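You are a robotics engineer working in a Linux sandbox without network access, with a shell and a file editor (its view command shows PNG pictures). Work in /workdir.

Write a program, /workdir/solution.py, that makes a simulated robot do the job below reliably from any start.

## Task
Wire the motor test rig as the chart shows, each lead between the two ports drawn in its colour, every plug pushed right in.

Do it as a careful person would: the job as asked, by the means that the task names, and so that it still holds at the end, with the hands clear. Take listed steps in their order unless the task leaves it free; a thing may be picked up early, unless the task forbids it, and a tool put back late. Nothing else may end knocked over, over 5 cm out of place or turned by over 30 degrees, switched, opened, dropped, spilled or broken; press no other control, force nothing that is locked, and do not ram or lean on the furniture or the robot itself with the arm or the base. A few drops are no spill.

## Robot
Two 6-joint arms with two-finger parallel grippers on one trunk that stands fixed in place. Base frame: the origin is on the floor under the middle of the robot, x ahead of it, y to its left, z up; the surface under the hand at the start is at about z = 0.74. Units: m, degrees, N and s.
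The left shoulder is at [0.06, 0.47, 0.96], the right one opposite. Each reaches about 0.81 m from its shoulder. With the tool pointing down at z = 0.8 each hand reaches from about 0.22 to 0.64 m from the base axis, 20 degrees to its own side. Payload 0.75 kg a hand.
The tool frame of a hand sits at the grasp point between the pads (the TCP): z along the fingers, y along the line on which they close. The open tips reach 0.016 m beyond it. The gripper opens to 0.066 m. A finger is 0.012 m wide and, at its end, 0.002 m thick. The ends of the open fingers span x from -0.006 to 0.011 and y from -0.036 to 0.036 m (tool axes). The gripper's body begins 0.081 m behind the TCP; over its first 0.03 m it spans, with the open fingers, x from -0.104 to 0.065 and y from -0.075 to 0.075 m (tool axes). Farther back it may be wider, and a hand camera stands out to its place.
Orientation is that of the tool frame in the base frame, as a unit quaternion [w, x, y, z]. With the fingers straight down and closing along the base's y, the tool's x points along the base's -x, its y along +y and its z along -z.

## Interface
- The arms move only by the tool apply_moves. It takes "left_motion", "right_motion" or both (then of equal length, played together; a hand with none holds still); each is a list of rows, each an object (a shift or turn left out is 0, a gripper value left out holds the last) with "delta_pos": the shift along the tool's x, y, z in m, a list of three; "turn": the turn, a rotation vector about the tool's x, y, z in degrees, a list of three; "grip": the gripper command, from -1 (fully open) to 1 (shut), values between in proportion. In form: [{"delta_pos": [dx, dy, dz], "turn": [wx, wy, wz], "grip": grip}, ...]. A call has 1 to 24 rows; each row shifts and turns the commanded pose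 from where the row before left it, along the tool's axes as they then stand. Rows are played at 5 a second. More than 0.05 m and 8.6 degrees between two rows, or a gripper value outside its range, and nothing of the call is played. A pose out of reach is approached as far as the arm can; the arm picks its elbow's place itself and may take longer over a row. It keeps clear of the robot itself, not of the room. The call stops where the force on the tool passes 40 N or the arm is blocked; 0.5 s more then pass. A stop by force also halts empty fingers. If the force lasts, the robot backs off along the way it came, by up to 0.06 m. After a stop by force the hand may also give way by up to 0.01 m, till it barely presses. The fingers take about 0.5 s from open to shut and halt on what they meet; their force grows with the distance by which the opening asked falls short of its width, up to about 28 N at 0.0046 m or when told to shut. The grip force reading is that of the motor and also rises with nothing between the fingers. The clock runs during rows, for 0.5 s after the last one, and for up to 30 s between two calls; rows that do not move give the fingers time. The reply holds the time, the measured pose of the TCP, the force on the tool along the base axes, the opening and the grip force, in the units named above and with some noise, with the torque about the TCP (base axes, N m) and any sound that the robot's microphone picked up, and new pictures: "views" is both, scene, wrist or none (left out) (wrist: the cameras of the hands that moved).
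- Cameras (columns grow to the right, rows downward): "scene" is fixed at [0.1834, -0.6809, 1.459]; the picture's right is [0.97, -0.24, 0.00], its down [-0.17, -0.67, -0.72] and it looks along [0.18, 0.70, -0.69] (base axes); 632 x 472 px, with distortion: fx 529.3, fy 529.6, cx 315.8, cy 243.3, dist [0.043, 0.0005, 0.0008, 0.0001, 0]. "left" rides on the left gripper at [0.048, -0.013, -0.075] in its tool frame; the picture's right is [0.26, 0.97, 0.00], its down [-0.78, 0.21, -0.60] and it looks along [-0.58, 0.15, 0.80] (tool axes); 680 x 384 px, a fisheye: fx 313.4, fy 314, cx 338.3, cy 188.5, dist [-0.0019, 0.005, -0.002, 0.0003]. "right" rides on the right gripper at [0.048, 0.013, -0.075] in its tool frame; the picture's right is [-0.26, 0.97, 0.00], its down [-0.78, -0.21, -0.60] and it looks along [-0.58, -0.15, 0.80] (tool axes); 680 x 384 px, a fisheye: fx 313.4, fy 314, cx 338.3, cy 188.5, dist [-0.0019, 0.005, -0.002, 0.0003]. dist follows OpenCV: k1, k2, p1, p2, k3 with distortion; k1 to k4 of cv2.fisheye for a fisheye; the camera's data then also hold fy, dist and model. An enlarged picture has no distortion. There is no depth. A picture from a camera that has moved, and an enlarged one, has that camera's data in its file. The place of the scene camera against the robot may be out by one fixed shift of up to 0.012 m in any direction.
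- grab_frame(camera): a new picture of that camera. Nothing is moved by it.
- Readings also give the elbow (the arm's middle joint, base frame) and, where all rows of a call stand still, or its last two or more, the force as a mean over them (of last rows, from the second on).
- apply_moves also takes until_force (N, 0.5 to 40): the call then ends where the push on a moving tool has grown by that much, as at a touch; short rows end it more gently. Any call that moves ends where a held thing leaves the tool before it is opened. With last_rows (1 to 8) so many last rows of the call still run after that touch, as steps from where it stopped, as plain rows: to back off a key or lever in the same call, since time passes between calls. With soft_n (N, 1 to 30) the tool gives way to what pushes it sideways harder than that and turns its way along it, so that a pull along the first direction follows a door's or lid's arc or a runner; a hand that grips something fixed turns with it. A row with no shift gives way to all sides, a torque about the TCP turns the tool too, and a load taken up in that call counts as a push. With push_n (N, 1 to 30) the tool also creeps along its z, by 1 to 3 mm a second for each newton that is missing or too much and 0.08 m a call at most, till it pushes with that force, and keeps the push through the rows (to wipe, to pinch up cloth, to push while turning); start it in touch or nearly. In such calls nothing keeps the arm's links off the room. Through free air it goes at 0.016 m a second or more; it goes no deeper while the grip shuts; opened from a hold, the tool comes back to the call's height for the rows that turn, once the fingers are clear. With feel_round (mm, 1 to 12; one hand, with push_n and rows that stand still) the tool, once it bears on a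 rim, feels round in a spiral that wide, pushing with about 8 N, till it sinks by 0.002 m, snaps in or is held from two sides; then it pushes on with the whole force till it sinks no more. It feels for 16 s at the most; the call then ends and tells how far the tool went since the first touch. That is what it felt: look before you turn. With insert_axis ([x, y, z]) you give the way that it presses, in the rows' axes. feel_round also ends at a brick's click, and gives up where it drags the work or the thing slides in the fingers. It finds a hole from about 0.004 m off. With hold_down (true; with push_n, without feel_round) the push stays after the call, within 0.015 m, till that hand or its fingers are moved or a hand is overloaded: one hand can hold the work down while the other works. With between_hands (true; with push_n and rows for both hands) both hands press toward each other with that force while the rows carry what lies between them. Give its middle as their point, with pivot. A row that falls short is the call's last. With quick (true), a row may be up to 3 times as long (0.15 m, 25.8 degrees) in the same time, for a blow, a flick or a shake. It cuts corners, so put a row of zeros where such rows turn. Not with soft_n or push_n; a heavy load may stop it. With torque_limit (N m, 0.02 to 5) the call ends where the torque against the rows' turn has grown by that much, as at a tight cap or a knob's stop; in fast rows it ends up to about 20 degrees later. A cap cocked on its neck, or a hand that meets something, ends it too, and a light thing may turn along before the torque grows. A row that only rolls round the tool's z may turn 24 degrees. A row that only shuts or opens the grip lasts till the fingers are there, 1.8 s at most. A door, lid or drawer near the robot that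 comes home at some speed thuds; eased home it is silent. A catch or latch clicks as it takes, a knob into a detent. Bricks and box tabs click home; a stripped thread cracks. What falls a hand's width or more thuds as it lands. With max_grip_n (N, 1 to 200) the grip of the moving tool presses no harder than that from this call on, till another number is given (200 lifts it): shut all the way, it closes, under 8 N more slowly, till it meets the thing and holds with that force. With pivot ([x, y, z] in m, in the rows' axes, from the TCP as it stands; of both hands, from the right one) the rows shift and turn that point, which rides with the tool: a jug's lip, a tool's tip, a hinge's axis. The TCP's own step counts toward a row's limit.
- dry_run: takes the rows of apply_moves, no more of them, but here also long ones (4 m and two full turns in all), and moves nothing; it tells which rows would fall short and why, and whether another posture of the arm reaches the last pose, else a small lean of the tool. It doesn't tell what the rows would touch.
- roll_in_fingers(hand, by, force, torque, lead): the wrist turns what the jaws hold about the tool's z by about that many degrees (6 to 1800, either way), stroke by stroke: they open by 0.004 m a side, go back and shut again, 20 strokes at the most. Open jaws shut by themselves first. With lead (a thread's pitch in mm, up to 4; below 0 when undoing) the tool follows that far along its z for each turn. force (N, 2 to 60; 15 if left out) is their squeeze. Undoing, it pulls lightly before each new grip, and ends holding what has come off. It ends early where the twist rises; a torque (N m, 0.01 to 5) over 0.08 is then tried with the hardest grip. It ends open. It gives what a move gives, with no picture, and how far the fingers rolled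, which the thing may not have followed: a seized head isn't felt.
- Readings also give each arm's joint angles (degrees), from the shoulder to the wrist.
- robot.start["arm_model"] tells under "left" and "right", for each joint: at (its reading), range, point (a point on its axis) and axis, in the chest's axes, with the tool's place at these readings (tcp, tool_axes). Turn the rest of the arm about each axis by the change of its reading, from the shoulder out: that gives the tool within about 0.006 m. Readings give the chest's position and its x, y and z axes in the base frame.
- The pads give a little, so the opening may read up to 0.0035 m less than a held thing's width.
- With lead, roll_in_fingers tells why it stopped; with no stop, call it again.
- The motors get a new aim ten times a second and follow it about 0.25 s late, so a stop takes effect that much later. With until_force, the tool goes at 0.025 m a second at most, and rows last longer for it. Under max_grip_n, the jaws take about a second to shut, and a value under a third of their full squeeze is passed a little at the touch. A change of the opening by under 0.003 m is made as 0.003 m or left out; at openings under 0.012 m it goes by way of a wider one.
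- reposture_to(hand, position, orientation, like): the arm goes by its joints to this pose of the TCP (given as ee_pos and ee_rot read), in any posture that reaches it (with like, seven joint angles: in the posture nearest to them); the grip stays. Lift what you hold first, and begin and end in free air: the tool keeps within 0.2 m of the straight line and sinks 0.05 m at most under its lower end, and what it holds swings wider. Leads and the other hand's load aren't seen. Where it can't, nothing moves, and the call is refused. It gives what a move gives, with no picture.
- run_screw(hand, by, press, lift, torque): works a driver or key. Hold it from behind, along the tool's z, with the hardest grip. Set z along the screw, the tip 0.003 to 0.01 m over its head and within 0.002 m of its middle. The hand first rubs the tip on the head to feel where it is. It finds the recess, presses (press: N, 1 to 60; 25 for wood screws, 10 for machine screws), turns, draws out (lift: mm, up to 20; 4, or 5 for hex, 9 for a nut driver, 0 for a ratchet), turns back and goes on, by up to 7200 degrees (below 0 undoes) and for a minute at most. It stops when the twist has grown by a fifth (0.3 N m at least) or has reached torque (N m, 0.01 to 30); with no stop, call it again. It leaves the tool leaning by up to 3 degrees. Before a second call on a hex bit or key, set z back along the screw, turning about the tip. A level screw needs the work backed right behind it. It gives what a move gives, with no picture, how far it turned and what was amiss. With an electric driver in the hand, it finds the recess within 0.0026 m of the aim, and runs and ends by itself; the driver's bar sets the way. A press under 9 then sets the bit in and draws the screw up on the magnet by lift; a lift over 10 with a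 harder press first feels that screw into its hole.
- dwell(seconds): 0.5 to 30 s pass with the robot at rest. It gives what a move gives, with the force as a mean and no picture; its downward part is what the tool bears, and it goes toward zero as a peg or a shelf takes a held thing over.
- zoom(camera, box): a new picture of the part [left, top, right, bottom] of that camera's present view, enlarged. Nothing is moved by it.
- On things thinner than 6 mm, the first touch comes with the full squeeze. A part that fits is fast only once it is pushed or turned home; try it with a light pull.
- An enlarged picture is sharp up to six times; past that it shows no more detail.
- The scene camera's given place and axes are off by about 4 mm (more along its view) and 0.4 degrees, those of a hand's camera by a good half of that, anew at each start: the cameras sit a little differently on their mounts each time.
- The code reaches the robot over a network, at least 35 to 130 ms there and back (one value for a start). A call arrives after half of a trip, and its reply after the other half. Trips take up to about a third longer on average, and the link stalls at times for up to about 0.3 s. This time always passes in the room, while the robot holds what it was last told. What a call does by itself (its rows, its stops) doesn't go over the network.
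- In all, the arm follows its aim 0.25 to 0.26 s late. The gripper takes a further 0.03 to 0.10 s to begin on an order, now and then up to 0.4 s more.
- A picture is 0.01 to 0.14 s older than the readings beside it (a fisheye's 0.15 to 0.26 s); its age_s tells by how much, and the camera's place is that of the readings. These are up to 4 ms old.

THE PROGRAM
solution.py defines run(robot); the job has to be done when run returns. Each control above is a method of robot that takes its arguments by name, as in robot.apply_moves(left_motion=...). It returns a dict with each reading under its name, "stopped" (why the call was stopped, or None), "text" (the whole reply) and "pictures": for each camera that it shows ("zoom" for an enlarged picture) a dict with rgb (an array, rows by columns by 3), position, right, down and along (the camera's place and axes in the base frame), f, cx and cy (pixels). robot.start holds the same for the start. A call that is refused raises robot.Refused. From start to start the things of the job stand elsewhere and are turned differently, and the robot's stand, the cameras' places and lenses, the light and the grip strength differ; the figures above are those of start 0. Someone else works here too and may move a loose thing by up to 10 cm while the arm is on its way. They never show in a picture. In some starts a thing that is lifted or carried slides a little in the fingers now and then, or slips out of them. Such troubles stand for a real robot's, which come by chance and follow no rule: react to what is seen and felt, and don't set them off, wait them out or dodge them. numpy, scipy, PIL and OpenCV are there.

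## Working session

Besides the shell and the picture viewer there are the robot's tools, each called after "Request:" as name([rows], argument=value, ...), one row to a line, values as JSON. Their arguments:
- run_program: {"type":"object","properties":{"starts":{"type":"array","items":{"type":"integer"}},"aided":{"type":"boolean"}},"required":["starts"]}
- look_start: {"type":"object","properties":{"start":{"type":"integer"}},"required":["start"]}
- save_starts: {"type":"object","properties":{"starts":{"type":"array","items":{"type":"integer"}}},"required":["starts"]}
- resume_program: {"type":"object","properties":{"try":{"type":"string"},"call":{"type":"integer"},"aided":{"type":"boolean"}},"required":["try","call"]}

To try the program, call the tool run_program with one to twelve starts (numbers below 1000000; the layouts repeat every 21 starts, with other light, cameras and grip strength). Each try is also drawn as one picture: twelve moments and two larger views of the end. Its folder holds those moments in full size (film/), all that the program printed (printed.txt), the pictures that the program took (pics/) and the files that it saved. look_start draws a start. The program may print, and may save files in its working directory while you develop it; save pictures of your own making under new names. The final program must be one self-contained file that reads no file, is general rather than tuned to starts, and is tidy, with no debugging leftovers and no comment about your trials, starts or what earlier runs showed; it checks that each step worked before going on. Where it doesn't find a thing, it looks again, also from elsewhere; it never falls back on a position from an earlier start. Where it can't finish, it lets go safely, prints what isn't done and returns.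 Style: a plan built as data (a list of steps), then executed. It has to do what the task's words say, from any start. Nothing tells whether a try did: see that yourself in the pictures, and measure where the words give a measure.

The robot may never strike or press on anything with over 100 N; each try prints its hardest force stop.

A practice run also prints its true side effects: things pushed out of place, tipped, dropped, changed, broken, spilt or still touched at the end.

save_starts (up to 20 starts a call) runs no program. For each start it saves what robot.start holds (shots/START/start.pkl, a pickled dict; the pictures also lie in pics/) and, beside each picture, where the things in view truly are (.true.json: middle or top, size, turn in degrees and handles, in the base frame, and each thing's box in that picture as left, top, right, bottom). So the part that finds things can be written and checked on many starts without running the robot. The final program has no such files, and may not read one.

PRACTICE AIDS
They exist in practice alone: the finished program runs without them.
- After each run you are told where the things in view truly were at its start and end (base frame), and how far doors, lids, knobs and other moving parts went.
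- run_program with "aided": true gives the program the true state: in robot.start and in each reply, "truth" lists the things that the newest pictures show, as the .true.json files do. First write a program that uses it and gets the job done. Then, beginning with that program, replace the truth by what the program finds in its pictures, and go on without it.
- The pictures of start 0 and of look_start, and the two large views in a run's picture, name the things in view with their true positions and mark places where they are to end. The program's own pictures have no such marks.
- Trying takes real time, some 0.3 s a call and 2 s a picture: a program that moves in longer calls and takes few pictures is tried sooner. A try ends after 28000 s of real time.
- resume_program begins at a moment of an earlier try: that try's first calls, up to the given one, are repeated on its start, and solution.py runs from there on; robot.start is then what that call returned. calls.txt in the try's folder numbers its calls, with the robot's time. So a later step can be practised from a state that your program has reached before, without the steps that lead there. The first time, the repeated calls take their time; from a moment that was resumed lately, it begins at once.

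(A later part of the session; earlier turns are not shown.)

```bash
cd /workdir && cat src/c_arm.py && cat src/f_plan.py && cat dev.py && cat build.sh && cat tco.py tcl.py
```

```text
# ---------------------------------------------------------------- arms

JOINTS = [0, 1, 3, 4, 5, 6]  # the third joint reading belongs to no joint
JOINT_ERROR = np.radians([1.0, 0.7, 0.9, 2.2, 1.8, 2.2])  # how far a reading is off for good
JOINT_SLACK = np.radians([0.2, 0.06, 0.08, 0.06, 0.09, 0.06])  # and how far from pose to pose
JOINT_STIFFNESS = np.array([160, 90, 400, 80, 190, 14])  # N m per radian
FRAME_FRONT, FRAME_TOP = 0.253, 0.865  # a hand that is lower keeps its heel ahead of the robot's own frame


class Arm:
    """One arm. Poses given to it and taken from it are true ones, with its errors allowed for."""

    def __init__(self, robot, name):
        start, model = robot.start, robot.start["arm_model"][name]
        chest = pose(start["chest position"], np.array(start["chest axes"]).T)
        self.robot, self.name, self.side = robot, name, 1 if name == "left" else -1
        self.model_angles = np.radians(model["at"])[JOINTS]
        self.limits = np.radians(model["range"])[JOINTS]
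        self.pivots = placed(chest, model["point"])[JOINTS]
        self.hinges = unit(np.array(model["axis"])[JOINTS] @ chest[:3, :3].T)
        u, _, v = np.linalg.svd(chest[:3, :3] @ np.array(model["tool_axes"]).T)
        self.model_tool = pose(placed(chest, model["tcp"]), u @ v)
        self.error = np.zeros(9)  # of the six joints, then of the tool's place
        self.slack = np.zeros(6)
        self.lag_bias = np.zeros((2, 6))
        self.rising = np.ones(6, bool)
        self.adrift = True  # whether the commanded pose is known only roughly
        self.heard = ""
        self.read(start)
        self.command = self.forward(self.angles)[0]
        picture = start["pictures"][name]
        self.given_mount = inverse(self.command) @ self.camera_pose(picture)
        self.mount = self.given_mount
        self.finder = View(picture, self.tool, self.mount, self.opening)

    @staticmethod
    def camera_pose(picture):
        u, _, v = np.linalg.svd(np.array([picture["right"], picture["down"], picture["along"]]).T)
        return pose(picture["position"], u @ v)

    def read(self, reply):
        measured = pose_from_reading(reply[self.name + "_ee_pos"], reply[self.name + "_ee_rot"])
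        self.angles = self.solve(measured, np.radians(reply[self.name + "_joint angles"])[JOINTS])
        self.opening = reply[self.name + "_finger_gap"]
        self.heard += reply.get("heard") or ""

    def forward(self, angles):
        """The tool's pose at these joint angles, and its Jacobian."""
        axes, shift, hinges, pivots = np.eye(3), np.zeros(3), [], []
        for hinge, pivot, angle in zip(self.hinges, self.pivots, angles - self.model_angles):
            hinges.append(axes @ hinge)
            pivots.append(axes @ pivot + shift)
            axes = axes @ rotation(hinge * angle)
            shift = pivots[-1] - axes @ pivot
        tool = pose(shift, axes) @ self.model_tool
        return tool, np.c_[np.cross(hinges, tool[:3, 3] - pivots), hinges].T

    def solve(self, target, angles):
        """The joint angles next to the given ones that come nearest to the target."""
        for _ in range(30):
            tool, jacobian = self.forward(angles)
            miss = difference(target, tool)
            if np.abs(miss).max() < 1e-5:
                break
            step = np.linalg.solve(jacobian.T @ jacobian + 1e-5 * np.eye(6), jacobian.T @ miss)
            angles = angles + step * min(1, 0.4 / np.abs(step).max())
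        return angles

    def true_pose(self, angles):
        return self.forward(angles + self.error[:6] + self.slack)[0] @ pose(self.error[6:])

    @property
    def tool(self):
        return self.true_pose(self.angles)

    def angles_for(self, target, near):
        """The joint readings with the tool truly at the target, or None if it gets no nearer than a centimetre."""
        offset = self.error[:6] + self.slack
        angles = self.solve(target @ pose(-self.error[6:]), near + offset) - offset
        angles = np.clip(angles, self.limits[:, 0] + 0.03, self.limits[:, 1] - 0.03)
        return angles if (np.abs(difference(target, self.true_pose(angles))) < [0.01] * 3 + [0.05] * 3).all() else None

    def wrist_reach(self, target):
        """Distance from the shoulder to the wrist with the tool at the target."""
        wrist = placed(target @ inverse(self.model_tool), self.pivots[4])
        return np.linalg.norm(wrist - self.pivots[1])

    def posture(self, target):
        """The joint readings for the target with the elbow up and the wrist untwisted, or None."""
        if self.wrist_reach(target) > 0.59:
            return None
        home, radial = (tool[:3, 3] - self.pivots[1] for tool in (self.model_tool, target))
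        swing = np.arctan2(radial[1], radial[0]) - np.arctan2(home[1], home[0])
        twist = np.arctan2(-target[0, 1], target[1, 1]) - swing
        near = self.model_angles.copy()
        near[0] += swing * np.sign(self.hinges[0, 2])
        near[5] = (near[5] + twist * np.sign(self.hinges[5, 2]) + np.pi) % (2 * np.pi) - np.pi
        return self.angles_for(target, near)

    def strain(self, target):
        """How awkward a pose is: 0 is easy, over 1 is best avoided, infinite is out of reach."""
        angles = self.posture(target)
        if angles is None or ((angles < self.limits[:, 0] + 0.05) | (angles > self.limits[:, 1] - 0.05)).any():
            return np.inf
        _, _, elbow, _, bend, twist = np.degrees(angles)
        heel = placed(self.forward(angles)[0], -0.065 * Z)
        room = heel[0] - FRAME_FRONT if target[2, 3] < FRAME_TOP else 1
        if room < 0 or elbow > 152:
            return np.inf
        excess = ((self.wrist_reach(target) - 0.53) / 0.04, (28 - bend) / 14, (abs(twist) - 150) / 15,
                  (elbow - 142) / 8, (0.015 - room) / 0.015)
        return (np.maximum(excess, 0) ** 2).sum()

    def lag(self, angles, rising):
        """How far the joints come to rest from their command, by weight and friction."""
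        reach = self.wrist_reach(self.forward(angles)[0])
        when_rising = np.radians([-0.13, -0.15 + 0.75 * reach, 0.0, -0.15, -0.2, -0.1]) + self.lag_bias[1]
        when_falling = np.radians([0.13, 0.55 + 3.95 * reach, 0.5, 0.15, 0.33, 0.1]) + self.lag_bias[0]
        return np.where(rising, when_rising, when_falling)

    def path_to(self, targets, step):
        path, start, angles = [], self.tool, self.angles
        for target in targets:
            way = difference(target, start)
            count = int(max(np.linalg.norm(way[:3]), 0.22 * np.linalg.norm(way[3:])) / step) + 1
            for i in range(1, count + 1):
                angles = self.angles_for(nudged(start, way * i / count), angles)
                if angles is None:
                    raise Setback(f"the {self.name} arm cannot reach")
                path.append(angles)
            start = target
        return path

    def commands_for(self, path):
        """The commands under which the soft joints follow the path."""
        commands, before = [], self.angles
        for angles in path:
            self.rising = np.where(np.abs(angles - before) > 3e-4, angles > before, self.rising)
            commands.append(angles - self.lag(angles, self.rising))
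            before = angles
        return commands

    def move(self, *targets, step=0.025, opening=None, free=True):
        """Go in straight lines through the targets. `free` says that nothing will be touched."""
        path = self.path_to(targets, step)
        self.play(self.commands_for(path), opening=opening)
        if free and not self.adrift:
            miss = np.clip(self.angles - path[-1], -0.012, 0.012)
            self.lag_bias += 0.4 * miss
            self.lag_bias[self.rising.astype(int), range(6)] += 0.2 * miss
            shared = np.clip(self.lag_bias.mean(0), -0.06, 0.06)
            self.lag_bias = shared + np.clip(self.lag_bias - self.lag_bias.mean(0), -0.008, 0.008)

    def push(self, targets, point, start_force, end_force):
        """Pass through the targets while the force exerted at a point of the tool changes to the end force."""
        path = self.path_to(targets, 0.002 if len(targets) == 1 else 0.01)
        path += path[-1:] * (4 - len(path))
        commands = self.commands_for(path)
        for i, (command, angles) in enumerate(zip(commands, path)):
            force = start_force + (end_force - start_force) * min(1, (i + 1) / 4)
            tool, jacobian = self.forward(angles + self.error[:6])
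            command += jacobian.T @ np.r_[force, np.cross(tool[:3, :3] @ point, force)] / JOINT_STIFFNESS
        self.play(commands)

    def play(self, commands, opening=None, rest=1):
        """Set the fingers' opening, then send joint commands as rows, followed by rows of rest."""
        rows, poses, last = [], [], self.command
        if opening is not None:
            rows, poses = [{"grip": 1 - 2 * opening / FULL_OPENING}], [last]
        for angles in commands:
            way, start = difference(self.forward(angles)[0], last), last
            count = int(max(np.linalg.norm(way[:3]) / 0.047, np.linalg.norm(way[3:]) / 0.14)) + 1
            for i in range(1, count + 1):
                following = nudged(start, way * i / count)
                change = inverse(last) @ following
                rows.append({"delta_pos": change[:3, 3].tolist(),
                             "turn": np.degrees(rotation_vector(change[:3, :3])).tolist()})
                poses.append(following)
                last = following
        rows += [{} for _ in range(rest)]
        poses += [last] * rest
        for first in range(0, len(rows), 24):
            reply = self.robot.apply_moves(**{self.name + "_motion": rows[first:first + 24]})
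            self.read(reply)
            self.command = poses[first:first + 24][-1]
            if reply["stopped"] or "out of reach" in reply["text"]:
                lag = 0 if reply["stopped"] else self.lag(self.angles, self.rising)
                self.command, self.adrift = self.forward(self.angles - lag)[0], True
                raise Snag(f"the {self.name} arm was stopped: {reply['stopped'] or 'out of reach'}")

    def settle_command(self):
        """In free air, command the present pose outright, so that later rows start from a known one."""
        here, like = self.forward(self.angles)[0], np.insert(np.degrees(self.angles), 2, 0)
        try:
            reply = self.robot.reposture_to(hand=self.name, position=here[:3, 3].tolist(),
                                            orientation=quaternion_of(here), like=like.tolist())
        except self.robot.Refused:
            return
        self.read(reply)
        self.command, self.adrift = here, bool(reply["stopped"])

    def grip(self, opening):
        self.play([], opening=opening, rest=2)

    def look(self, point=None, half_width=None):
        """A picture of this hand's camera: the whole one, or enlarged about a point."""
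        if point is None:
            picture = self.robot.grab_frame(camera=self.name)["pictures"][self.name]
        else:
            self.finder.mount = self.mount
            self.finder.set_tool(self.tool)
            size = np.array(self.finder.rgb.shape[1::-1])
            half = min(half_width / self.finder.pixel_size(point), size[1] / 2)
            middle = np.clip(self.finder.project(point), half, size - half)
            box = np.r_[middle - half, middle + half].round().astype(int).tolist()
            picture = self.robot.zoom(camera=self.name, box=box)["pictures"]["zoom"]
        self.angles = self.solve(self.camera_pose(picture) @ inverse(self.given_mount), self.angles)
        return View(picture, self.tool, self.mount, self.opening)


# ---------------------------------------------------------------- the rig as a landmark

class Rig:
    """Kalman filter over the rig's place (x, y, heading) and both arms' errors."""

    def __init__(self, arms):
        self.state = np.r_[0.5, 0.05, 0.0, np.zeros(18)]
        self.covariance = np.diag(np.r_[0.2, 0.3, 0.15, np.tile(np.r_[JOINT_ERROR, [0.0015] * 3], 2)] ** 2)
        self.share = {arm: slice(3 + 9 * i, 12 + 9 * i) for i, arm in enumerate(arms)}

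    @property
    def frame(self):
        """At table height under the controller's middle, with x into the panels."""
        return pose([*self.state[:2], TABLE], rotation(Z * self.state[2]))

    def port(self, index):
        return self.frame @ pose([0, -PORT_ACROSS[index], PORT_HEIGHT - TABLE])

    def ring_rows(self, arm, index):
        """How a port's place, as the arm sees it, changes with the state and the joints' slack."""
        tool, jacobian = arm.forward(arm.angles + arm.error[:6] + arm.slack)
        place = self.port(index)[:3, 3]
        by_joint = -jacobian[:3] - np.cross(jacobian[3:].T, place - tool[:3, 3]).T
        rows = np.zeros((3, len(self.state) + 6))
        rows[:, :3] = np.c_[X, Y, np.cross(Z, place - self.frame[:3, 3])]
        rows[:, self.share[arm]] = np.c_[by_joint, -tool[:3, :3]]
        rows[:, -6:] = by_joint
        return rows

    def covariance_with_slack(self):
        covariance = np.diag(np.r_[0 * self.state, JOINT_SLACK ** 2])
        covariance[:-6, :-6] = self.covariance
        return covariance

    def observe(self, arm, view, ports=range(len(PORTS)), solids=()):
        """Measure the rings in a new picture and learn from them; returns the ports seen."""
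        covariance = self.covariance_with_slack()
        rows = {index: self.ring_rows(arm, index) for index in ports}
        doubt = {index: np.sqrt(np.diag(row @ covariance @ row.T)[1:].max()) for index, row in rows.items()}
        places = [self.port(index)[:3, 3] for index in range(len(PORTS))]
        if min(doubt.values(), default=0) > 0.004:
            places = find_port_row(view, np.array(places), 0.005 + 3 * np.array(list(doubt.values())).max())
            if places is None:
                return []
            doubt = dict.fromkeys(ports, 0.001)
        rings = {}
        for index in ports:
            if doubt[index] < 0.005 and view.shows(places[index], -0.03):
                ring = measure_ring(view, places[index], self.frame[:3, :3], 0.002 + 2 * doubt[index], solids)
                if ring:
                    to_tool = inverse(view.tool)
                    rings[index] = placed(to_tool, ring[0]), to_tool[:3, :3] @ ring[1] @ view.tool[:3, :3]
        while rings:
            worst = self.learn(arm, rings)
            if worst is None:
                break
            del rings[worst]
        view.set_tool(arm.tool)
        return list(rings)

    def learn(self, arm, rings):
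        """Update the filter, unless a ring does not fit: then only say which it is."""
        before, slack = np.r_[self.state, np.zeros(6)], arm.slack
        prior = np.linalg.inv(self.covariance_with_slack())
        estimate = before
        for _ in range(5):
            self.adopt(arm, estimate)
            information, pull, misfit = prior.copy(), prior @ (before - estimate), {}
            tool = arm.tool
            for index, (centre, covariance) in rings.items():
                rows = self.ring_rows(arm, index)
                weight = np.linalg.inv(tool[:3, :3] @ covariance @ tool[:3, :3].T)
                miss = placed(tool, centre) - self.port(index)[:3, 3]
                information += rows.T @ weight @ rows
                pull += rows.T @ weight @ miss
                misfit[index] = miss @ weight @ miss
            estimate = estimate + np.linalg.solve(information, pull)
        worst = max(misfit, key=misfit.get)
        if misfit[worst] > 25 or (estimate - before) @ prior @ (estimate - before) > 60:
            self.adopt(arm, np.r_[before[:-6], slack])
            return worst
        self.adopt(arm, estimate)
        self.covariance = np.linalg.inv(information)[:-6, :-6]
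        return None

    def adopt(self, arm, estimate):
        self.state, arm.slack = estimate[:-6], estimate[-6:]
        for each, share in self.share.items():
            each.error = self.state[share]


# ---------------------------------------------------------------- the plan

def lead_order(job):
    """The order of the leads in which the fewest loose plugs come to lie under finished leads."""
    def covers(first, later):
        left, right = (job.rig.port(port)[1, 3] for port in job.wiring[first])
        return sum(ramp(max(plug[1, 3] - left, right - plug[1, 3]), 0.04, 0) for plug in job.loose[later]) ** 2

    cover = {pair: covers(*pair) for pair in itertools.permutations(job.wiring, 2)}
    return min(itertools.permutations(job.wiring),
               key=lambda order: sum(cover[pair] for pair in itertools.combinations(order, 2)))


def execute(robot, step, tries=1):
    """Carry out a step, which is an action and its arguments; returns whether it worked."""
    action, *arguments = step
    for _ in range(tries):
        try:
            action(*arguments)
            return True
        except (Setback, robot.Refused) as setback:
            print(f"{action.__name__}: {setback}")
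    return False


def run(robot):
    job = Job(robot)
    left, right = job.arms
    preparation = [(job.find_camera, right), (job.calibrate, right), (job.find_camera, left), (job.calibrate, left),
                   (job.read_chart,), (job.survey,)]
    prepared = all(execute(robot, step, tries=3) for step in preparation)
    if prepared:
        wiring = [(job.wire, colour) for colour in lead_order(job)]
        checks = [(job.wire, colour) for colour in sorted(job.wiring, key=job.wiring.get)]
        for step in wiring + 3 * checks:
            execute(robot, step)
    for step in [(job.stand_clear, left), (job.stand_clear, right)]:
        execute(robot, step, tries=3)
    undone = [colour for colour in COLOURS if not prepared or not job.seated.issuperset(job.wiring[colour])]
    print(f"Not done: the leads {', '.join(undone)}." if undone else "All leads are wired as the chart shows.")

# ======== development only
import pickle, time, traceback, builtins, sys
np.set_printoptions(precision=4,suppress=True,linewidth=200)
REC=[]; MOVES=[]; LOG=open('log.txt','w'); CALLS=[0]
def log(*a): builtins.print(f'[p{len(REC)-1} c{CALLS[0]}]',*a,file=LOG,flush=True)
def print(*a): log('!!',*a)
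def mm(v): return (np.asarray(v)*1000).round(1)
def dg(v): return np.degrees(v).round(1)
def pl(p): return f'{mm(p[:3,3])} {heading_of(p):.0f}'
def wrap(cls,name,before=None,after=None):
    f=getattr(cls,name)
    def g(self,*a,**k):
        if before: before(self,*a,**k)
        r=f(self,*a,**k)
        if after: after(self,r,*a,**k)
        return r
    setattr(cls,name,g)
def caller(n=3): return [f.name for f in traceback.extract_stack() if f.name not in('g','look','fit_plug','play','<lambda>','caller','observe')][-1]
_look=Arm.look
def look(self,point=None,half_width=None):
    v=_look(self,point,half_width); v.rec=dict(rgb=cv2.imencode('.jpg',v.rgb,[cv2.IMWRITE_JPEG_QUALITY,97,cv2.IMWRITE_JPEG_SAMPLING_FACTOR,cv2.IMWRITE_JPEG_SAMPLING_FACTOR_444])[1],focal=v.focal,middle=v.middle,lens=v.lens,mount=v.mount,opening=v.opening,tool=v.tool,arm=self.name,
        by=caller(),fits=[],rings=[],angles=self.angles,rising=self.rising,call=CALLS[0],point=point); REC.append(v.rec); return v
Arm.look=look
_fit=fit_plug
def fit_plug(view,colour,guess,spread,*a,**k):
    r=_fit(view,colour,guess,spread,*a,**k); view.rec['fits'].append((colour,view.tool,guess,spread,r.pose,r.score,caller())); return r
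_obs=Rig.observe
def observe(self,arm,view,*a,**k):
    r=_obs(self,arm,view,*a,**k); view.rec.update(tool=view.tool,rig=self.frame,seen=r,slack=arm.slack); return r
Rig.observe=observe
_ring=measure_ring
def measure_ring(view,centre,axes,*a,**k):
    r=_ring(view,centre,axes,*a,**k); view.rec['rings'].append((view.tool,centre,axes,r)); return r
_read=Arm.read
def read(self,reply):
    _read(self,reply); self.reply={k:v for k,v in reply.items() if k!='pictures'}; self.force=np.round(reply[self.name+'_contact_force'])
    self.last=reply.get('heard') or ''
    if self.last and self.last!='snap': log('heard',self.last)
Arm.read=read
_play=Arm.play
def play(self,commands,*a,**k):
    q0=self.angles
    try: return _play(self,commands,*a,**k)
    finally: MOVES.append(dict(arm=self.name,q0=q0,q=self.angles,qc=self.solve(self.command,self.angles),rising=self.rising,bias=self.lag_bias.copy(),n=len(commands),reply=self.reply,by=[f.name for f in traceback.extract_stack() if f.name!='g'][-4:-1],tool=self.tool,pic=len(REC),call=CALLS[0]))
Arm.play=play
CUR={}
def where(j):
    a=j.working; p=inverse(j.rig.port(CUR['port']))@a.tool@j.hold; return f"tip {mm(placed(p,pin_tip(CUR['colour'])))} rot {dg(rotation_vector(p[:3,:3]))} F {a.force} {a.last}"
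def hs(h): return f'{mm(h[:3,3])} {dg(rotation_vector(h[:3,:3]@leaning(0).T))}'
wrap(Job,'calibrate',after=lambda j,r,a:log('cal',a.name,dg(a.error[:6]),mm(a.error[6:]),j.rig.state[:3]))
wrap(Job,'read_chart',after=lambda j,r:log('chart',j.wiring))
wrap(Job,'survey',after=lambda j,r:[log(c,*[pl(p)+';' for p in j.loose[c]]) for c in COLOURS])
wrap(Job,'wire',before=lambda j,c:(CUR.update(job=j,colour=c),log('=== wire',c)))
wrap(Job,'search',after=lambda j,r,c,*a:log('found',*[pl(p)+';' for p in j.loose[c]]))
wrap(Job,'pick',before=lambda j,g,c,p:log('pick',g.arm.name,g.pitch,g.roll,round(g.cost,1),pl(p)),after=lambda j,r,g,c,p:log(' hold',hs(j.hold),g.arm.opening,'%.2f'%max(f[5] for f in REC[-1]['fits'])))
wrap(Job,'grasp',before=lambda j,g,c,p:log(' style',STYLES.index(g.style)) if g.style!=STYLES[0] else 0)
wrap(Job,'inspect',after=lambda j,r,c,p:log(' inspect',r and mm(placed(inverse(j.rig.port(p)),r[1][:3,3])+X*.014),'%.2f'%max(f[5] for f in REC[-1]['fits']),'port',p,REC[-1]['seen']))
wrap(Job,'pass_across',before=lambda j,*a:log('pass_across'))
wrap(Job,'move_over',before=lambda j,*a:log('move_over'))
wrap(Job,'start_afresh',before=lambda j,*a:log('start_afresh'))
wrap(Job,'hoist',before=lambda j,a,c,l,g:log('hoist',a.name,pl(l),g,0))
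wrap(Job,'plug_in',before=lambda j,a,c,p:(CUR.update(port=p),log('plug_in',p)))
wrap(Job,'rock',before=lambda j,a,c,p,*r:CUR.update(port=p))
wrap(Job,'push_home',after=lambda j,r,a,c,p,*k:j.silent_pushes[p] and log('silent'))
wrap(Job,'lay_down',before=lambda j,a,c,p:log('lay_down',pl(p)))
wrap(Job,'line_up',after=lambda j,r,*a:log(' lined',where(j),hs(j.hold),'%.2f'%max(f[5] for f in REC[-1]['fits']),REC[-1]['seen']))
wrap(Arm,'push',after=lambda a,r,t,p,f0,f1,**k:log('  push %.0f'%np.linalg.norm(f1),where(CUR['job'])))
class Cap(Exception): pass
class Counting:
    def __init__(s,r): s.r=r; s.start=r.start; s.Refused=r.Refused
    def __getattr__(s,n):
        def f(**k):
            CALLS[0]+=1
            if CALLS[0]>1100: raise Cap()
            return getattr(s.r,n)(**k)
        return f
_run=run
def run(robot):
    try: _run(Counting(robot))
    except Exception: log(traceback.format_exc()); builtins.print('CRASH')
    finally:
        j=CUR.get('job'); builtins.print('seated',j and sorted(j.seated)); log('seated',j and len(j.seated)); cv2.imwrite('end.png',robot.zoom(camera='scene',box=[120,80,600,440])['pictures']['zoom']['rgb'][:,:,::-1])
        pickle.dump((robot.start,REC,MOVES),open('rec.pkl','wb')); log('end',MOVES[-1]['reply']['time'])
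#!/bin/bash
cd /workdir; cat src/[a-f]_*.py "$@" > solution.py; python3 -m py_compile solution.py && wc -l solution.py
exec(open('tcl.py').read().split('out=[]')[0])
from plot import grid as G
import re
class R: pass
ims=[];rows=[]
for f in sorted(glob.glob('runs/01[5-9]*/rec.pkl')+glob.glob('runs/02*/rec.pkl')):
    st,REC,M=pickle.load(open(f,'rb'))
    L=open(f.replace('rec.pkl','log.txt')).read()
    for i,r in enumerate(REC):
        if r['by']=='find_camera':
            v=view_of(r); s=camera_offset(v)
            ys=[float(m[1]) for m in re.finditer(r'pick '+r['arm']+r'.*\n(?:.*style.*\n)?.* hold \[\s*\S+\s+(\S+)',L)]
            rows.append((f.split('/')[1],i,r['arm'],None if s is None else (s*1000).round(1),np.round(np.median(ys),1) if ys else None,round(r['opening'],4)))
            if '020_start55' in f:
                im=v.rgb[:,:,::-1].copy()
                for e,n in v.finger_edges():
                    for a,b in e:
                        for p in v.project(a+np.linspace(0,1,20)[:,None]*(b-a)): cv2.circle(im,tuple(p.round().astype(int)),1,(255,0,255),-1)
                ims.append(im)
for r in rows:
    if r[3] is None or abs(r[4] or 0)>.45 or np.abs(r[3]).max()>3.5: print(r)
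a=np.array([r[3] for r in rows if r[3] is not None]); print(len(rows),a.mean(0),a.std(0))
G(ims,2,'v/a.png')
import sys,pickle,glob,numpy as np,cv2
exec(''.join(open(f).read() for f in sorted(glob.glob('src/[a-e]_*.py'))))
def view_of(r):
    pic=dict(rgb=cv2.imdecode(r['rgb'],1),f=r['focal'][0],fy=r['focal'][1],cx=r['middle'][0],cy=r['middle'][1])
    if r['lens'] is not None: pic.update(model='fisheye',dist=r['lens'])
    return View(pic,r['tool'],r['mount'],r['opening'])
out=[]
for f in sorted(glob.glob('runs/01[78]*/rec.pkl')):
    st,REC,M=pickle.load(open(f,'rb'))
    for i,r in enumerate(REC):
        if r['by']=='look_closely' or (r['by']=='look_down' and i>22):
            fits=[x for x in r['fits'] if x[5]>.6]
            if not fits: continue
            c,t,g,s,p,sc,_=max(fits,key=lambda x:x[5]); v=view_of(r); v.set_tool(t)
            cl=Clutter(v,p[:3,3]); o=cl.share(p,(-.014,.010),(.0007,.006),but=c)
            out.append((round(o,2),f.split('/')[1],i,c,r['by']))
out.sort(reverse=True); print(len(out)); [print(o) for o in out[:22]]
```

```bash
cd /workdir && sed -n 1,400p src/e_job.py
```

```text
# ---------------------------------------------------------------- the job

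TRAVEL_HEIGHT = TABLE + 0.105
CARRY_HEIGHT = TABLE + 0.085
HOIST_HEIGHT = TABLE + 0.42  # a lead that is held here hangs clear of the table
LANDING_REACH = 0.06  # how far beyond the robot's middle an arm can let down a hanging plug
PAD = np.array([0.003, 0.0, 0.0125])  # the spot of the pads that should lie on the plug's axis
WORK_OPENING = 0.022
EDGEWISE_OPENING = 0.0132  # a plug that keeps the fingers further apart is held across its diagonal
EMPTY_OPENING = 0.002  # fingers that have shut further than this hold nothing
ENTERED = 0.0038  # depth from which a pin is surely in the hole and not on its rim
PUSHES, PULLS = (3, 13, 16, 16, 19, 22, 25), (0, -7, -10, -13, -16)  # forces, in the order tried
SURE = 0.7  # score from which a sighting counts
BEARABLE = 2.0  # cost up to which a plug goes to its port without being laid down on the way
ATTEMPTS = 24

# Views of the ports: distance from the panels, to the arm's own side, over the table; yaw and pitch.
NEAR_VIEWS = ((0.16, 0.12, 0.16, -10, 26), (0.15, 0.2, 0.15, -20, 20), (0.11, 0.14, 0.11, -35, 20),
              (0.1, 0.08, 0.11, 20, 25))

# Ways to grip: where along the plug, height of the fingertips over its underside, opening
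# on the way down. The later ones get past cords and plugs that lie beside or across it.
STYLES = ((-0.002, 0.0025, 0.024), (-0.007, 0.0025, 0.021), (0.003, 0.0025, 0.021),
          (-0.002, 0.005, 0.019), (-0.009, 0.005, 0.019), (0.006, 0.005, 0.019))


@dataclass
class Grip:
    cost: float
    arm: Arm = None
    pitch: float = 20.0
    roll: float = 0.0
    style: tuple = STYLES[0]

    def pose_on(self, plug):
        """The tool's pose for taking the plug."""
        spot, clearance, opening = self.style
        dip = np.clip(-np.degrees(np.arcsin(plug[2, 0])), -15, 15)
        points, upright = hand_points(opening - 0.004), pose(axes=leaning(self.pitch - dip))
        lift = clearance - BODY_HALF_WIDTH - placed(upright, points)[:, 2].min()
        upright = shifted(upright, [-placed(upright, PAD)[0], 0, lift])
        tool = pose(placed(plug, X * spot), about(Z, heading_of(plug)) @ about(X, self.roll)) @ upright
        return shifted(tool, Z * max(0, TABLE + 0.001 - placed(tool, points)[:, 2].min()))


def hand_points(opening):
    """Points on the outside of the fingers and the gripper's body, in the tool frame."""
    finger = [(x, opening / 2 + thickness, z) for z, *xs, thickness in FINGER_SECTIONS for x in xs]
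    body = [(x, y, -0.081) for x in np.linspace(-0.104, 0.065, 7) for y in (0.0, 0.04, 0.075)]
    points = np.array(finger + body)
    return np.r_[points, points * [1, -1, 1]]


def depth_in_fingers(points, opening):
    """How deep the deepest of these points (tool frame) lies in the fingers or between them."""
    x, y, z = points.T
    front, back, thickness = (np.interp(z, FINGER_SECTIONS[:, 0], column) for column in FINGER_SECTIONS.T[1:])
    return np.min([x - front, back - x, opening / 2 + thickness - np.abs(y), FINGER_SECTIONS[-1, 0] - z], 0).max()


def usual_hold(pitch):
    """A plug's pose in the tool frame when it is gripped as intended."""
    return inverse(Grip(0, pitch=pitch).pose_on(lying(0, 0, 0))) @ lying(0, 0, 0)


def levelled(hold):
    """The hold with the plug turned about its pin so that its sides face the fingers."""
    return hold @ pose(axes=about(X, -np.degrees(np.arctan2(hold[1, 2], hold[1, 1]))))


def lying(x, y, heading):
    return pose([x, y, TABLE + BODY_HALF_WIDTH], about(Z, heading))


def over(tool, height):
    return shifted(tool, Z * (height - tool[2, 3]))


class Job:
    def __init__(self, robot):
        self.robot = robot
        self.arms = Arm(robot, "left"), Arm(robot, "right")
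        self.rig = Rig(self.arms)
        self.wiring = {}  # colour -> its two ports
        self.loose = {colour: [] for colour in COLOURS}  # poses of the plugs seen on the table
        self.last_place = {}  # colour -> where to begin a search
        self.seated = set()  # ports whose plug is right in
        self.doubtful = set()  # ports in which there may be a plug that is not right in
        self.silent_pushes = Counter()  # port -> pushes that have not made its plug snap in
        self.working = None
        self.hold = None  # pose of the plug in the working hand, in the tool frame
        self.taken_at = None  # the tool's pose when it took that plug, if that was off the table
        self.clutter = None  # round the place that was last looked at
        self.resting_map = None  # of a place where a held plug could be put back
        self.tried = []  # place and style of each grip so far on the present lead
        self.undisturbed = set()  # ports that have been checked since a plug was last handled

    # ---- getting about

    def park(self, arm):
        self.travel(arm, pose([0.33, 0.4 * arm.side, TABLE + 0.24], leaning(0)))

    def stand_clear(self, arm):
        if arm.opening < FULL_OPENING - 0.004:
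            self.release(arm)
        self.park(arm)

    def use(self, arm):
        """Make room for this arm by parking the other."""
        if self.working is not arm:
            self.park(self.arms[arm is self.arms[0]])
            self.working = arm

    def travel(self, arm, target, height=TRAVEL_HEIGHT):
        """Go up, across in front of the rig, and down to the target."""
        start, rig = arm.tool, self.rig.frame
        ends = [over(tool, max(height, tool[2, 3])) for tool in (start, target)]
        if arm.adrift:
            arm.move(ends[0], step=0.012)
            arm.settle_command()
            start = ends[0]
        if distance(start, target) < 0.03 and np.linalg.norm(difference(target, start)[3:]) < 0.2:
            return arm.move(target)
        depths = [placed(inverse(rig), tool[:3, 3])[0] + 0.06 for tool in ends]
        across = ends
        if max(depths) > 0.05 and abs(start[1, 3] - target[1, 3]) > 0.06:
            across = [shifted(tool, -rig[:3, 0] * max(depth, 0)) for tool, depth in zip(ends, depths)]
        posture = arm.posture(target)
        if posture is not None and abs(posture[5] - arm.angles[5]) > 2:
            middle = (across[0][:3, 3] + across[1][:3, 3]) / 2
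            across = [across[0], pose(middle, arm.true_pose((posture + arm.angles) / 2)[:3, :3]), across[1]]
        way = [start, ends[0], *across, ends[1], target]
        arm.move(*[b for a, b in zip(way, way[1:]) if np.abs(difference(b, a)).max() > 0.002])

    def crowding(self, tool, opening):
        """How deep the hand would reach into the rig, the chart or a seated plug."""
        blocks = [((0, -0.265, 0), (0.3, 0.34, 0.092)), ((0.01, -0.11, 0), (0.3, 0.11, 0.107)),
                  ((0.03, -0.222, 0), (0.08, -0.174, 0.16)), ((0.1, -0.265, 0), (0.4, 0.34, 0.5))]
        points = placed(inverse(self.rig.frame) @ tool, hand_points(opening))
        depths = [np.minimum(points - low, high - points).min(1).max() for low, high in blocks]
        if self.seated:
            plugs = [(-along, -PORT_ACROSS[port], PORT_HEIGHT - TABLE)
                     for port in self.seated for along in (0.006, 0.016, 0.026, 0.036)]
            depths.append(depth_in_fingers(placed(inverse(tool) @ self.rig.frame, plugs), opening) + BODY_HALF_WIDTH)
        return max(depths)

    def effort(self, arm, tool):
        """The cost of working at this pose: the arm's strain and the hand's nearness to the rig."""
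        crowding = self.crowding(tool, WORK_OPENING)
        return np.inf if crowding > 0 else arm.strain(tool) + max(0, crowding + 0.006) / 0.003

    # ---- looking

    def find_camera(self, arm):
        """Find where the hand's camera truly sits against the fingers."""
        self.use(arm)
        for y in (0.34, 0.26, 0.42, 0.18, 0.5):
            self.travel(arm, pose([0.34, y * arm.side, TABLE + 0.12], leaning(-10)))
            shift = camera_offset(arm.look(placed(arm.tool, [0, 0, 0.005]), 0.052))
            if shift is not None:
                arm.mount = shifted(arm.given_mount, shift)
                return
        raise Setback(f"the {arm.name} camera does not show its fingers clearly")

    def calibrate(self, arm):
        """Learn the rig's place and the arm's errors from one view of all ports and some near ones."""
        before = self.rig.state.copy(), self.rig.covariance.copy()
        for y, yaw in ((0.06, 0), (0.16, -15), (0.04, 15), (0.25, 0), (0.1, -5)):
            self.travel(arm, pose([0.33, y * arm.side, TABLE + 0.18], about(Z, yaw * arm.side) @ leaning(32)))
            if len(self.rig.observe(arm, arm.look())) >= 7:
                counts = []
                for back, aside, height, turn, pitch in NEAR_VIEWS:
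                    place = [self.rig.state[0] - back, aside * arm.side, TABLE + height]
                    self.travel(arm, pose(place, about(Z, turn * arm.side) @ leaning(pitch)))
                    counts.append(len(self.rig.observe(arm, arm.look())))
                if sorted(counts)[1] >= 3:
                    return
            self.rig.adopt(arm, np.r_[before[0], np.zeros(6)])
            self.rig.covariance = before[1]
        raise Setback(f"the {arm.name} camera does not find the ports")

    def read_chart(self):
        """Point a hand at the chart and note which ports each colour joins."""
        arm = self.working
        middle = placed(self.rig.frame @ CHART, [0, 0, 0])
        for y, height, pitch in ((0.08, 0.22, 79), (0.14, 0.27, 68), (0.03, 0.18, 84), (0.2, 0.2, 72)):
            place = np.array([0.34, y * arm.side, TABLE + height])
            yaw = np.degrees(np.arctan2(middle[1] - place[1], middle[0] - place[0] + 0.07))
            self.travel(arm, pose(place, about(Z, yaw) @ leaning(pitch)))
            self.wiring = wiring_on_chart(arm.look(middle, 0.22), self.rig.frame @ CHART)
            if self.wiring:
                return
        raise Setback("the chart cannot be read")

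    def empty_ports(self):
        return sorted(set(range(len(PORTS))) - self.seated - self.doubtful)

    def free_spots(self, view, spots):
        """Those spots whose line of sight meets neither the rig nor a seated plug."""
        to_rig, free = inverse(self.rig.frame), []
        eye = placed(to_rig, view.eye)
        for spot in spots:
            place = placed(to_rig, spot)
            crossing = eye + (place - eye) * np.clip(-eye[0] / (place - eye)[0], 0, 1)
            if place[0] > -0.004 and any(-0.268 < y < 0.343 for y in (place[1], crossing[1])):
                continue
            plugs = [placed(self.rig.port(i), -X * BODY_HALF_LENGTH) - view.eye for i in self.seated]
            if all(np.linalg.norm(np.cross(plug, unit(spot - view.eye))) > 0.014 for plug in plugs):
                free.append(spot)
        return free

    def look_down(self, point, arms=None):
        """A view of the table round a point, or None if no hand gets there."""
        options = []
        for arm, pitch, yaw in itertools.product(arms or self.arms, (5, -5, 15, 25), (0, 25)):
            axes = pose(axes=about(Z, -yaw * arm.side) @ leaning(pitch))
            ahead = arm.mount[:3, 3] + 0.225 * unit(np.array([-0.42, -0.13 * np.sign(arm.mount[1, 3]), 1]))
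            tool = shifted(axes, [point[0], point[1], TABLE] - placed(axes, ahead))
            tool = over(tool, max(tool[2, 3], TRAVEL_HEIGHT))
            cost = arm.strain(tool) + abs(pitch - 5) / 30 + yaw / 40 + 0.3 * (arm is not self.working)
            options.append((cost + 100 * max(0, self.crowding(tool, FULL_OPENING) + 0.015), arm, tool))
        cost, arm, tool = min(options, key=lambda option: option[0])
        if cost > 5:
            return None
        self.use(arm)
        self.travel(arm, tool)
        if arm.opening < FULL_OPENING - 0.004:
            arm.grip(FULL_OPENING)
        view = arm.look(np.array([point[0] + 0.01, point[1], TABLE]), 0.115)
        self.rig.observe(arm, view, self.empty_ports())
        return view

    def note_plugs(self, point, colours, least=SURE):
        """Look at the table round a point and note the plugs of these colours there."""
        view = self.look_down(point)
        if view and len(colours) == 1:
            self.clutter = self.resting_map = Clutter(view, point)
        for colour in colours if view else ():
            found = find_plugs(view, colour, self.free_spots(view, plug_spots(view, colour, point, 0.17)))
            found = [plug.pose for plug in found if plug.score > least]
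            self.loose[colour] = found + [
                old for old in self.loose[colour]
                if not view.shows(placed(old, [X * 0.035, -X * 0.035]), 0.05).all()
                and all(distance(old, new) > 0.012 for new in found)]

    def survey(self):
        for y in np.arange(0.46, -0.4, -0.12):
            self.note_plugs([self.rig.state[0] - 0.11, y], COLOURS)

    def search(self, colour, radius=np.inf):
        """Look over the table, outwards from where the lead last was, until a loose plug shows."""
        face, middle = self.rig.state[:2]
        start = self.last_place.get(colour, np.array([face - 0.1, middle]))[:2]
        if self.loose[colour]:
            start = np.mean([plug[:2, 3] for plug in self.loose[colour]], 0)
        points = [(face - back, y) for back in (0.07, 0.19) for y in np.arange(-0.56, 0.7, 0.14)]
        points += [(face + 0.05, middle + y) for y in (0.42, -0.35)]
        points = sorted((point for point in points if np.linalg.norm(point - start) < radius),
                        key=lambda point: np.linalg.norm(point - start))
        for least, count in ((SURE, 2), (SURE - 0.15, len(points))):
            for point in [(np.clip(start[0], 0.3, face - 0.07), start[1])] + points[:count]:
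                self.note_plugs(point, [colour], least)
                if self.loose[colour]:
                    return

    def look_closely(self, arm, colour, plug):
        """Find again, from close by, the plug that was last seen at that pose."""
        view = arm.look(plug[:3, 3], 0.07)
        self.rig.observe(arm, view, self.empty_ports())
        self.clutter = Clutter(view, plug[:3, 3])
        spots = self.free_spots(view, plug_spots(view, colour, plug[:3, 3], 0.09))
        found = find_plugs(view, colour, spots, [Sighting(plug, 0.7)])
        found = [each.pose for each in found if each.score > SURE - 0.15]
        if not found:
            raise Setback(f"the {colour} plug is not where it was seen")
        return min(found, key=lambda each: distance(each, plug))

    def measure_hold(self, colour, view, least):
        """Fit the held plug to the picture; if it has slid in the fingers, look for it further off."""
        roll, spread = 0, (0.0015, 0.0005, 0.0015, 0.02, 0.06, 0.02)
        if view.opening > EDGEWISE_OPENING:
            roll, spread = 45, (0.0015, 0.001, 0.001, 0.12, 0.04, 0.04)

        def fitted(along, up, tilt):
            slid = pose([along, 0, up], about(Y, tilt) @ about(X, roll))
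            return fit_plug(view, colour, view.tool @ levelled(self.hold) @ slid, spread)

        best = fitted(0, 0, 0)
        if best.score < 0.6:
            for slide in itertools.product((-0.004, 0, 0.004), (-0.003, 0, 0.003), (-10, 0, 10)):
                other = fitted(*slide)
                if other.score > best.score + 0.05:
                    best = other
        if best.score < least:
            raise Snag(f"the {colour} plug is not seen in the fingers")
        self.hold = inverse(view.tool) @ best.pose

    # ---- taking and laying down

    def seat_pose(self, port, hold, roll, gap=0.0):
        """The tool's pose with the held plug in line with the port, short of home by the gap."""
        return self.rig.port(port) @ pose(-X * (BODY_HALF_LENGTH + gap), about(X, roll)) @ inverse(levelled(hold))

    def best_roll(self, arm, port, hold):
        """(cost, degrees) of the least awkward turn about the pin for going into the port."""
        return min((self.effort(arm, self.seat_pose(port, hold, roll)) + (roll / 20) ** 2, roll)
                   for roll in np.arange(0, 25, 6) * -arm.side)

    def server(self, port):
        """The best grip for a plug that is in the port."""
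        options = [(self.best_roll(arm, port, usual_hold(20)), arm) for arm in self.arms]
        return min((Grip(cost, arm, roll=roll) for (cost, roll), arm in options), key=lambda grip: grip.cost)

    def best_grip(self, plug, port=None):
        """The best way to take the plug; if a port is given, so that it can go straight in there."""
        options = [Grip(np.inf)]
        least = 0 if port is None else self.server(port).cost
        for arm, pitch in itertools.product(self.arms, (15, 20, 25, 30) + ((-10, 0, 10) if port is None else ())):
            cost = ((pitch - 20) / 15) ** 2 + (0 if port is None else self.best_roll(arm, port, usual_hold(pitch))[0])
            for roll in (0, -8, 8) if cost < np.inf else ():
                grip = Grip(cost - least + abs(roll) / 8, arm, pitch, roll)
                grip.cost += self.effort(arm, grip.pose_on(plug))
                options.append(grip)
        return min(options, key=lambda grip: grip.cost)

    def tried_at(self, plug):
        return [style for place, style in self.tried if distance(place, plug) < 0.008]

    def best_style(self, grip, plug):
        """(drawback, style) of the style of grip that is least hindered and has not been tried there."""
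        def drawback(style):
            spot, clearance, opening = style
            covered = self.clutter.share(plug, (spot - 0.007, spot + 0.007), (0.0095, opening / 2 + 0.004))
            crowded = self.crowding(replace(grip, style=style).pose_on(plug), opening) + 0.003
            repeats = sum(0.3 + (style == other) for other in self.tried_at(plug))
            return (covered * (6 if clearance < 0.004 else 3) + 0.15 * STYLES.index(style) + repeats
                    + max(crowded, 0) / 0.002)

        return min((drawback(style), style) for style in STYLES)

    def forget(self, colour, plug):
        self.loose[colour] = [other for other in self.loose[colour] if distance(other, plug) > 0.011]

    def approach(self, grip, colour, plug):
        """Bring the hand over the plug and choose how to grip it; returns its pose as seen from there."""
        self.use(grip.arm)
        self.forget(colour, plug)
        self.last_place[colour] = plug[:3, 3]
        above = shifted(grip.pose_on(plug), 0.05 * Z - 0.01 * plug[:3, 0])
        while self.crowding(above, FULL_OPENING) > -0.006:
            above = shifted(above, [-0.004, 0, 0.006])
        self.travel(grip.arm, above)
        try:
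            seen = self.look_closely(grip.arm, colour, plug)
        except Setback:
            self.tried.append((plug, None))
            raise
        self.forget(colour, seen)
        if distance(seen, plug) > 0.012 or seen[:3, 0] @ plug[:3, 0] < 0.97:
            self.loose[colour].append(seen)
            raise Setback(f"the {colour} plug has moved")
        grip.style = self.best_style(grip, seen)[1]
        self.tried.append((seen, grip.style))
        return seen

    def grasp(self, grip, colour, plug):
        """Come down on the plug from just above it and shut the fingers on its body."""
        arm, tool = grip.arm, grip.pose_on(plug)
        self.undisturbed.clear()
        self.taken_at = None
        arm.move(shifted(tool, 0.028 * Z), step=0.012, opening=grip.style[2])
        arm.move(shifted(tool, 0.011 * Z), step=0.008)
        view, spread = arm.look(plug[:3, 3], 0.036), (0.003, 0.003, 0.002, 0.1, 0.05, 0.06)
        between = fit_plug(view, colour, plug, spread, (0.004, 0.003, 0.002, 0.001, 0.0007))
        if between.score < 0.4:
            raise Setback(f"the {colour} plug is not between the fingers")
        if overlaid_share(view, colour, between.pose) > 0.1 and len(self.tried_at(plug)) < len(STYLES):
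            self.tried += [(plug, style) for style in STYLES]
            raise Setback(f"a cord lies over the {colour} plug")
        tool = grip.pose_on(between.pose)
        for _ in range(2):
            arm.move(tool, step=0.005, free=False)
            if distance(tool, arm.tool) < 0.0018:
                break
        arm.grip(0)
        if not 0.0085 < arm.opening < 0.0165:
            raise Setback(f"the fingers closed to {arm.opening * 1000:.1f} mm on the {colour} plug")
        hold = inverse(arm.tool) @ between.pose
        self.hold = pose(hold[:3, 3] * [1, 0, 1], rotation(Y * np.arctan2(hold[2, 0], -hold[0, 0])) @ leaning(0))

    def pick(self, grip, colour, plug):
        """Take the plug off the table, drawing it out backwards if a cord may lie over its pin."""
        arm, plug = grip.arm, self.approach(grip, colour, plug)
        self.grasp(grip, colour, plug)
        self.taken_at = arm.tool
        way = [shifted(arm.tool, 0.004 * Z)]
        if self.clutter.share(plug, (0.004, 0.042), (0.0095, 0.016)) > 0.07:
            drawn = shifted(way[0], -0.04 * unit(plug[:3, 0] * [1, 1, 0]))
            way += [drawn] if self.effort(arm, drawn) < 2 else []
        arm.move(*way, over(way[-1], TABLE + 0.055), step=0.01)
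```

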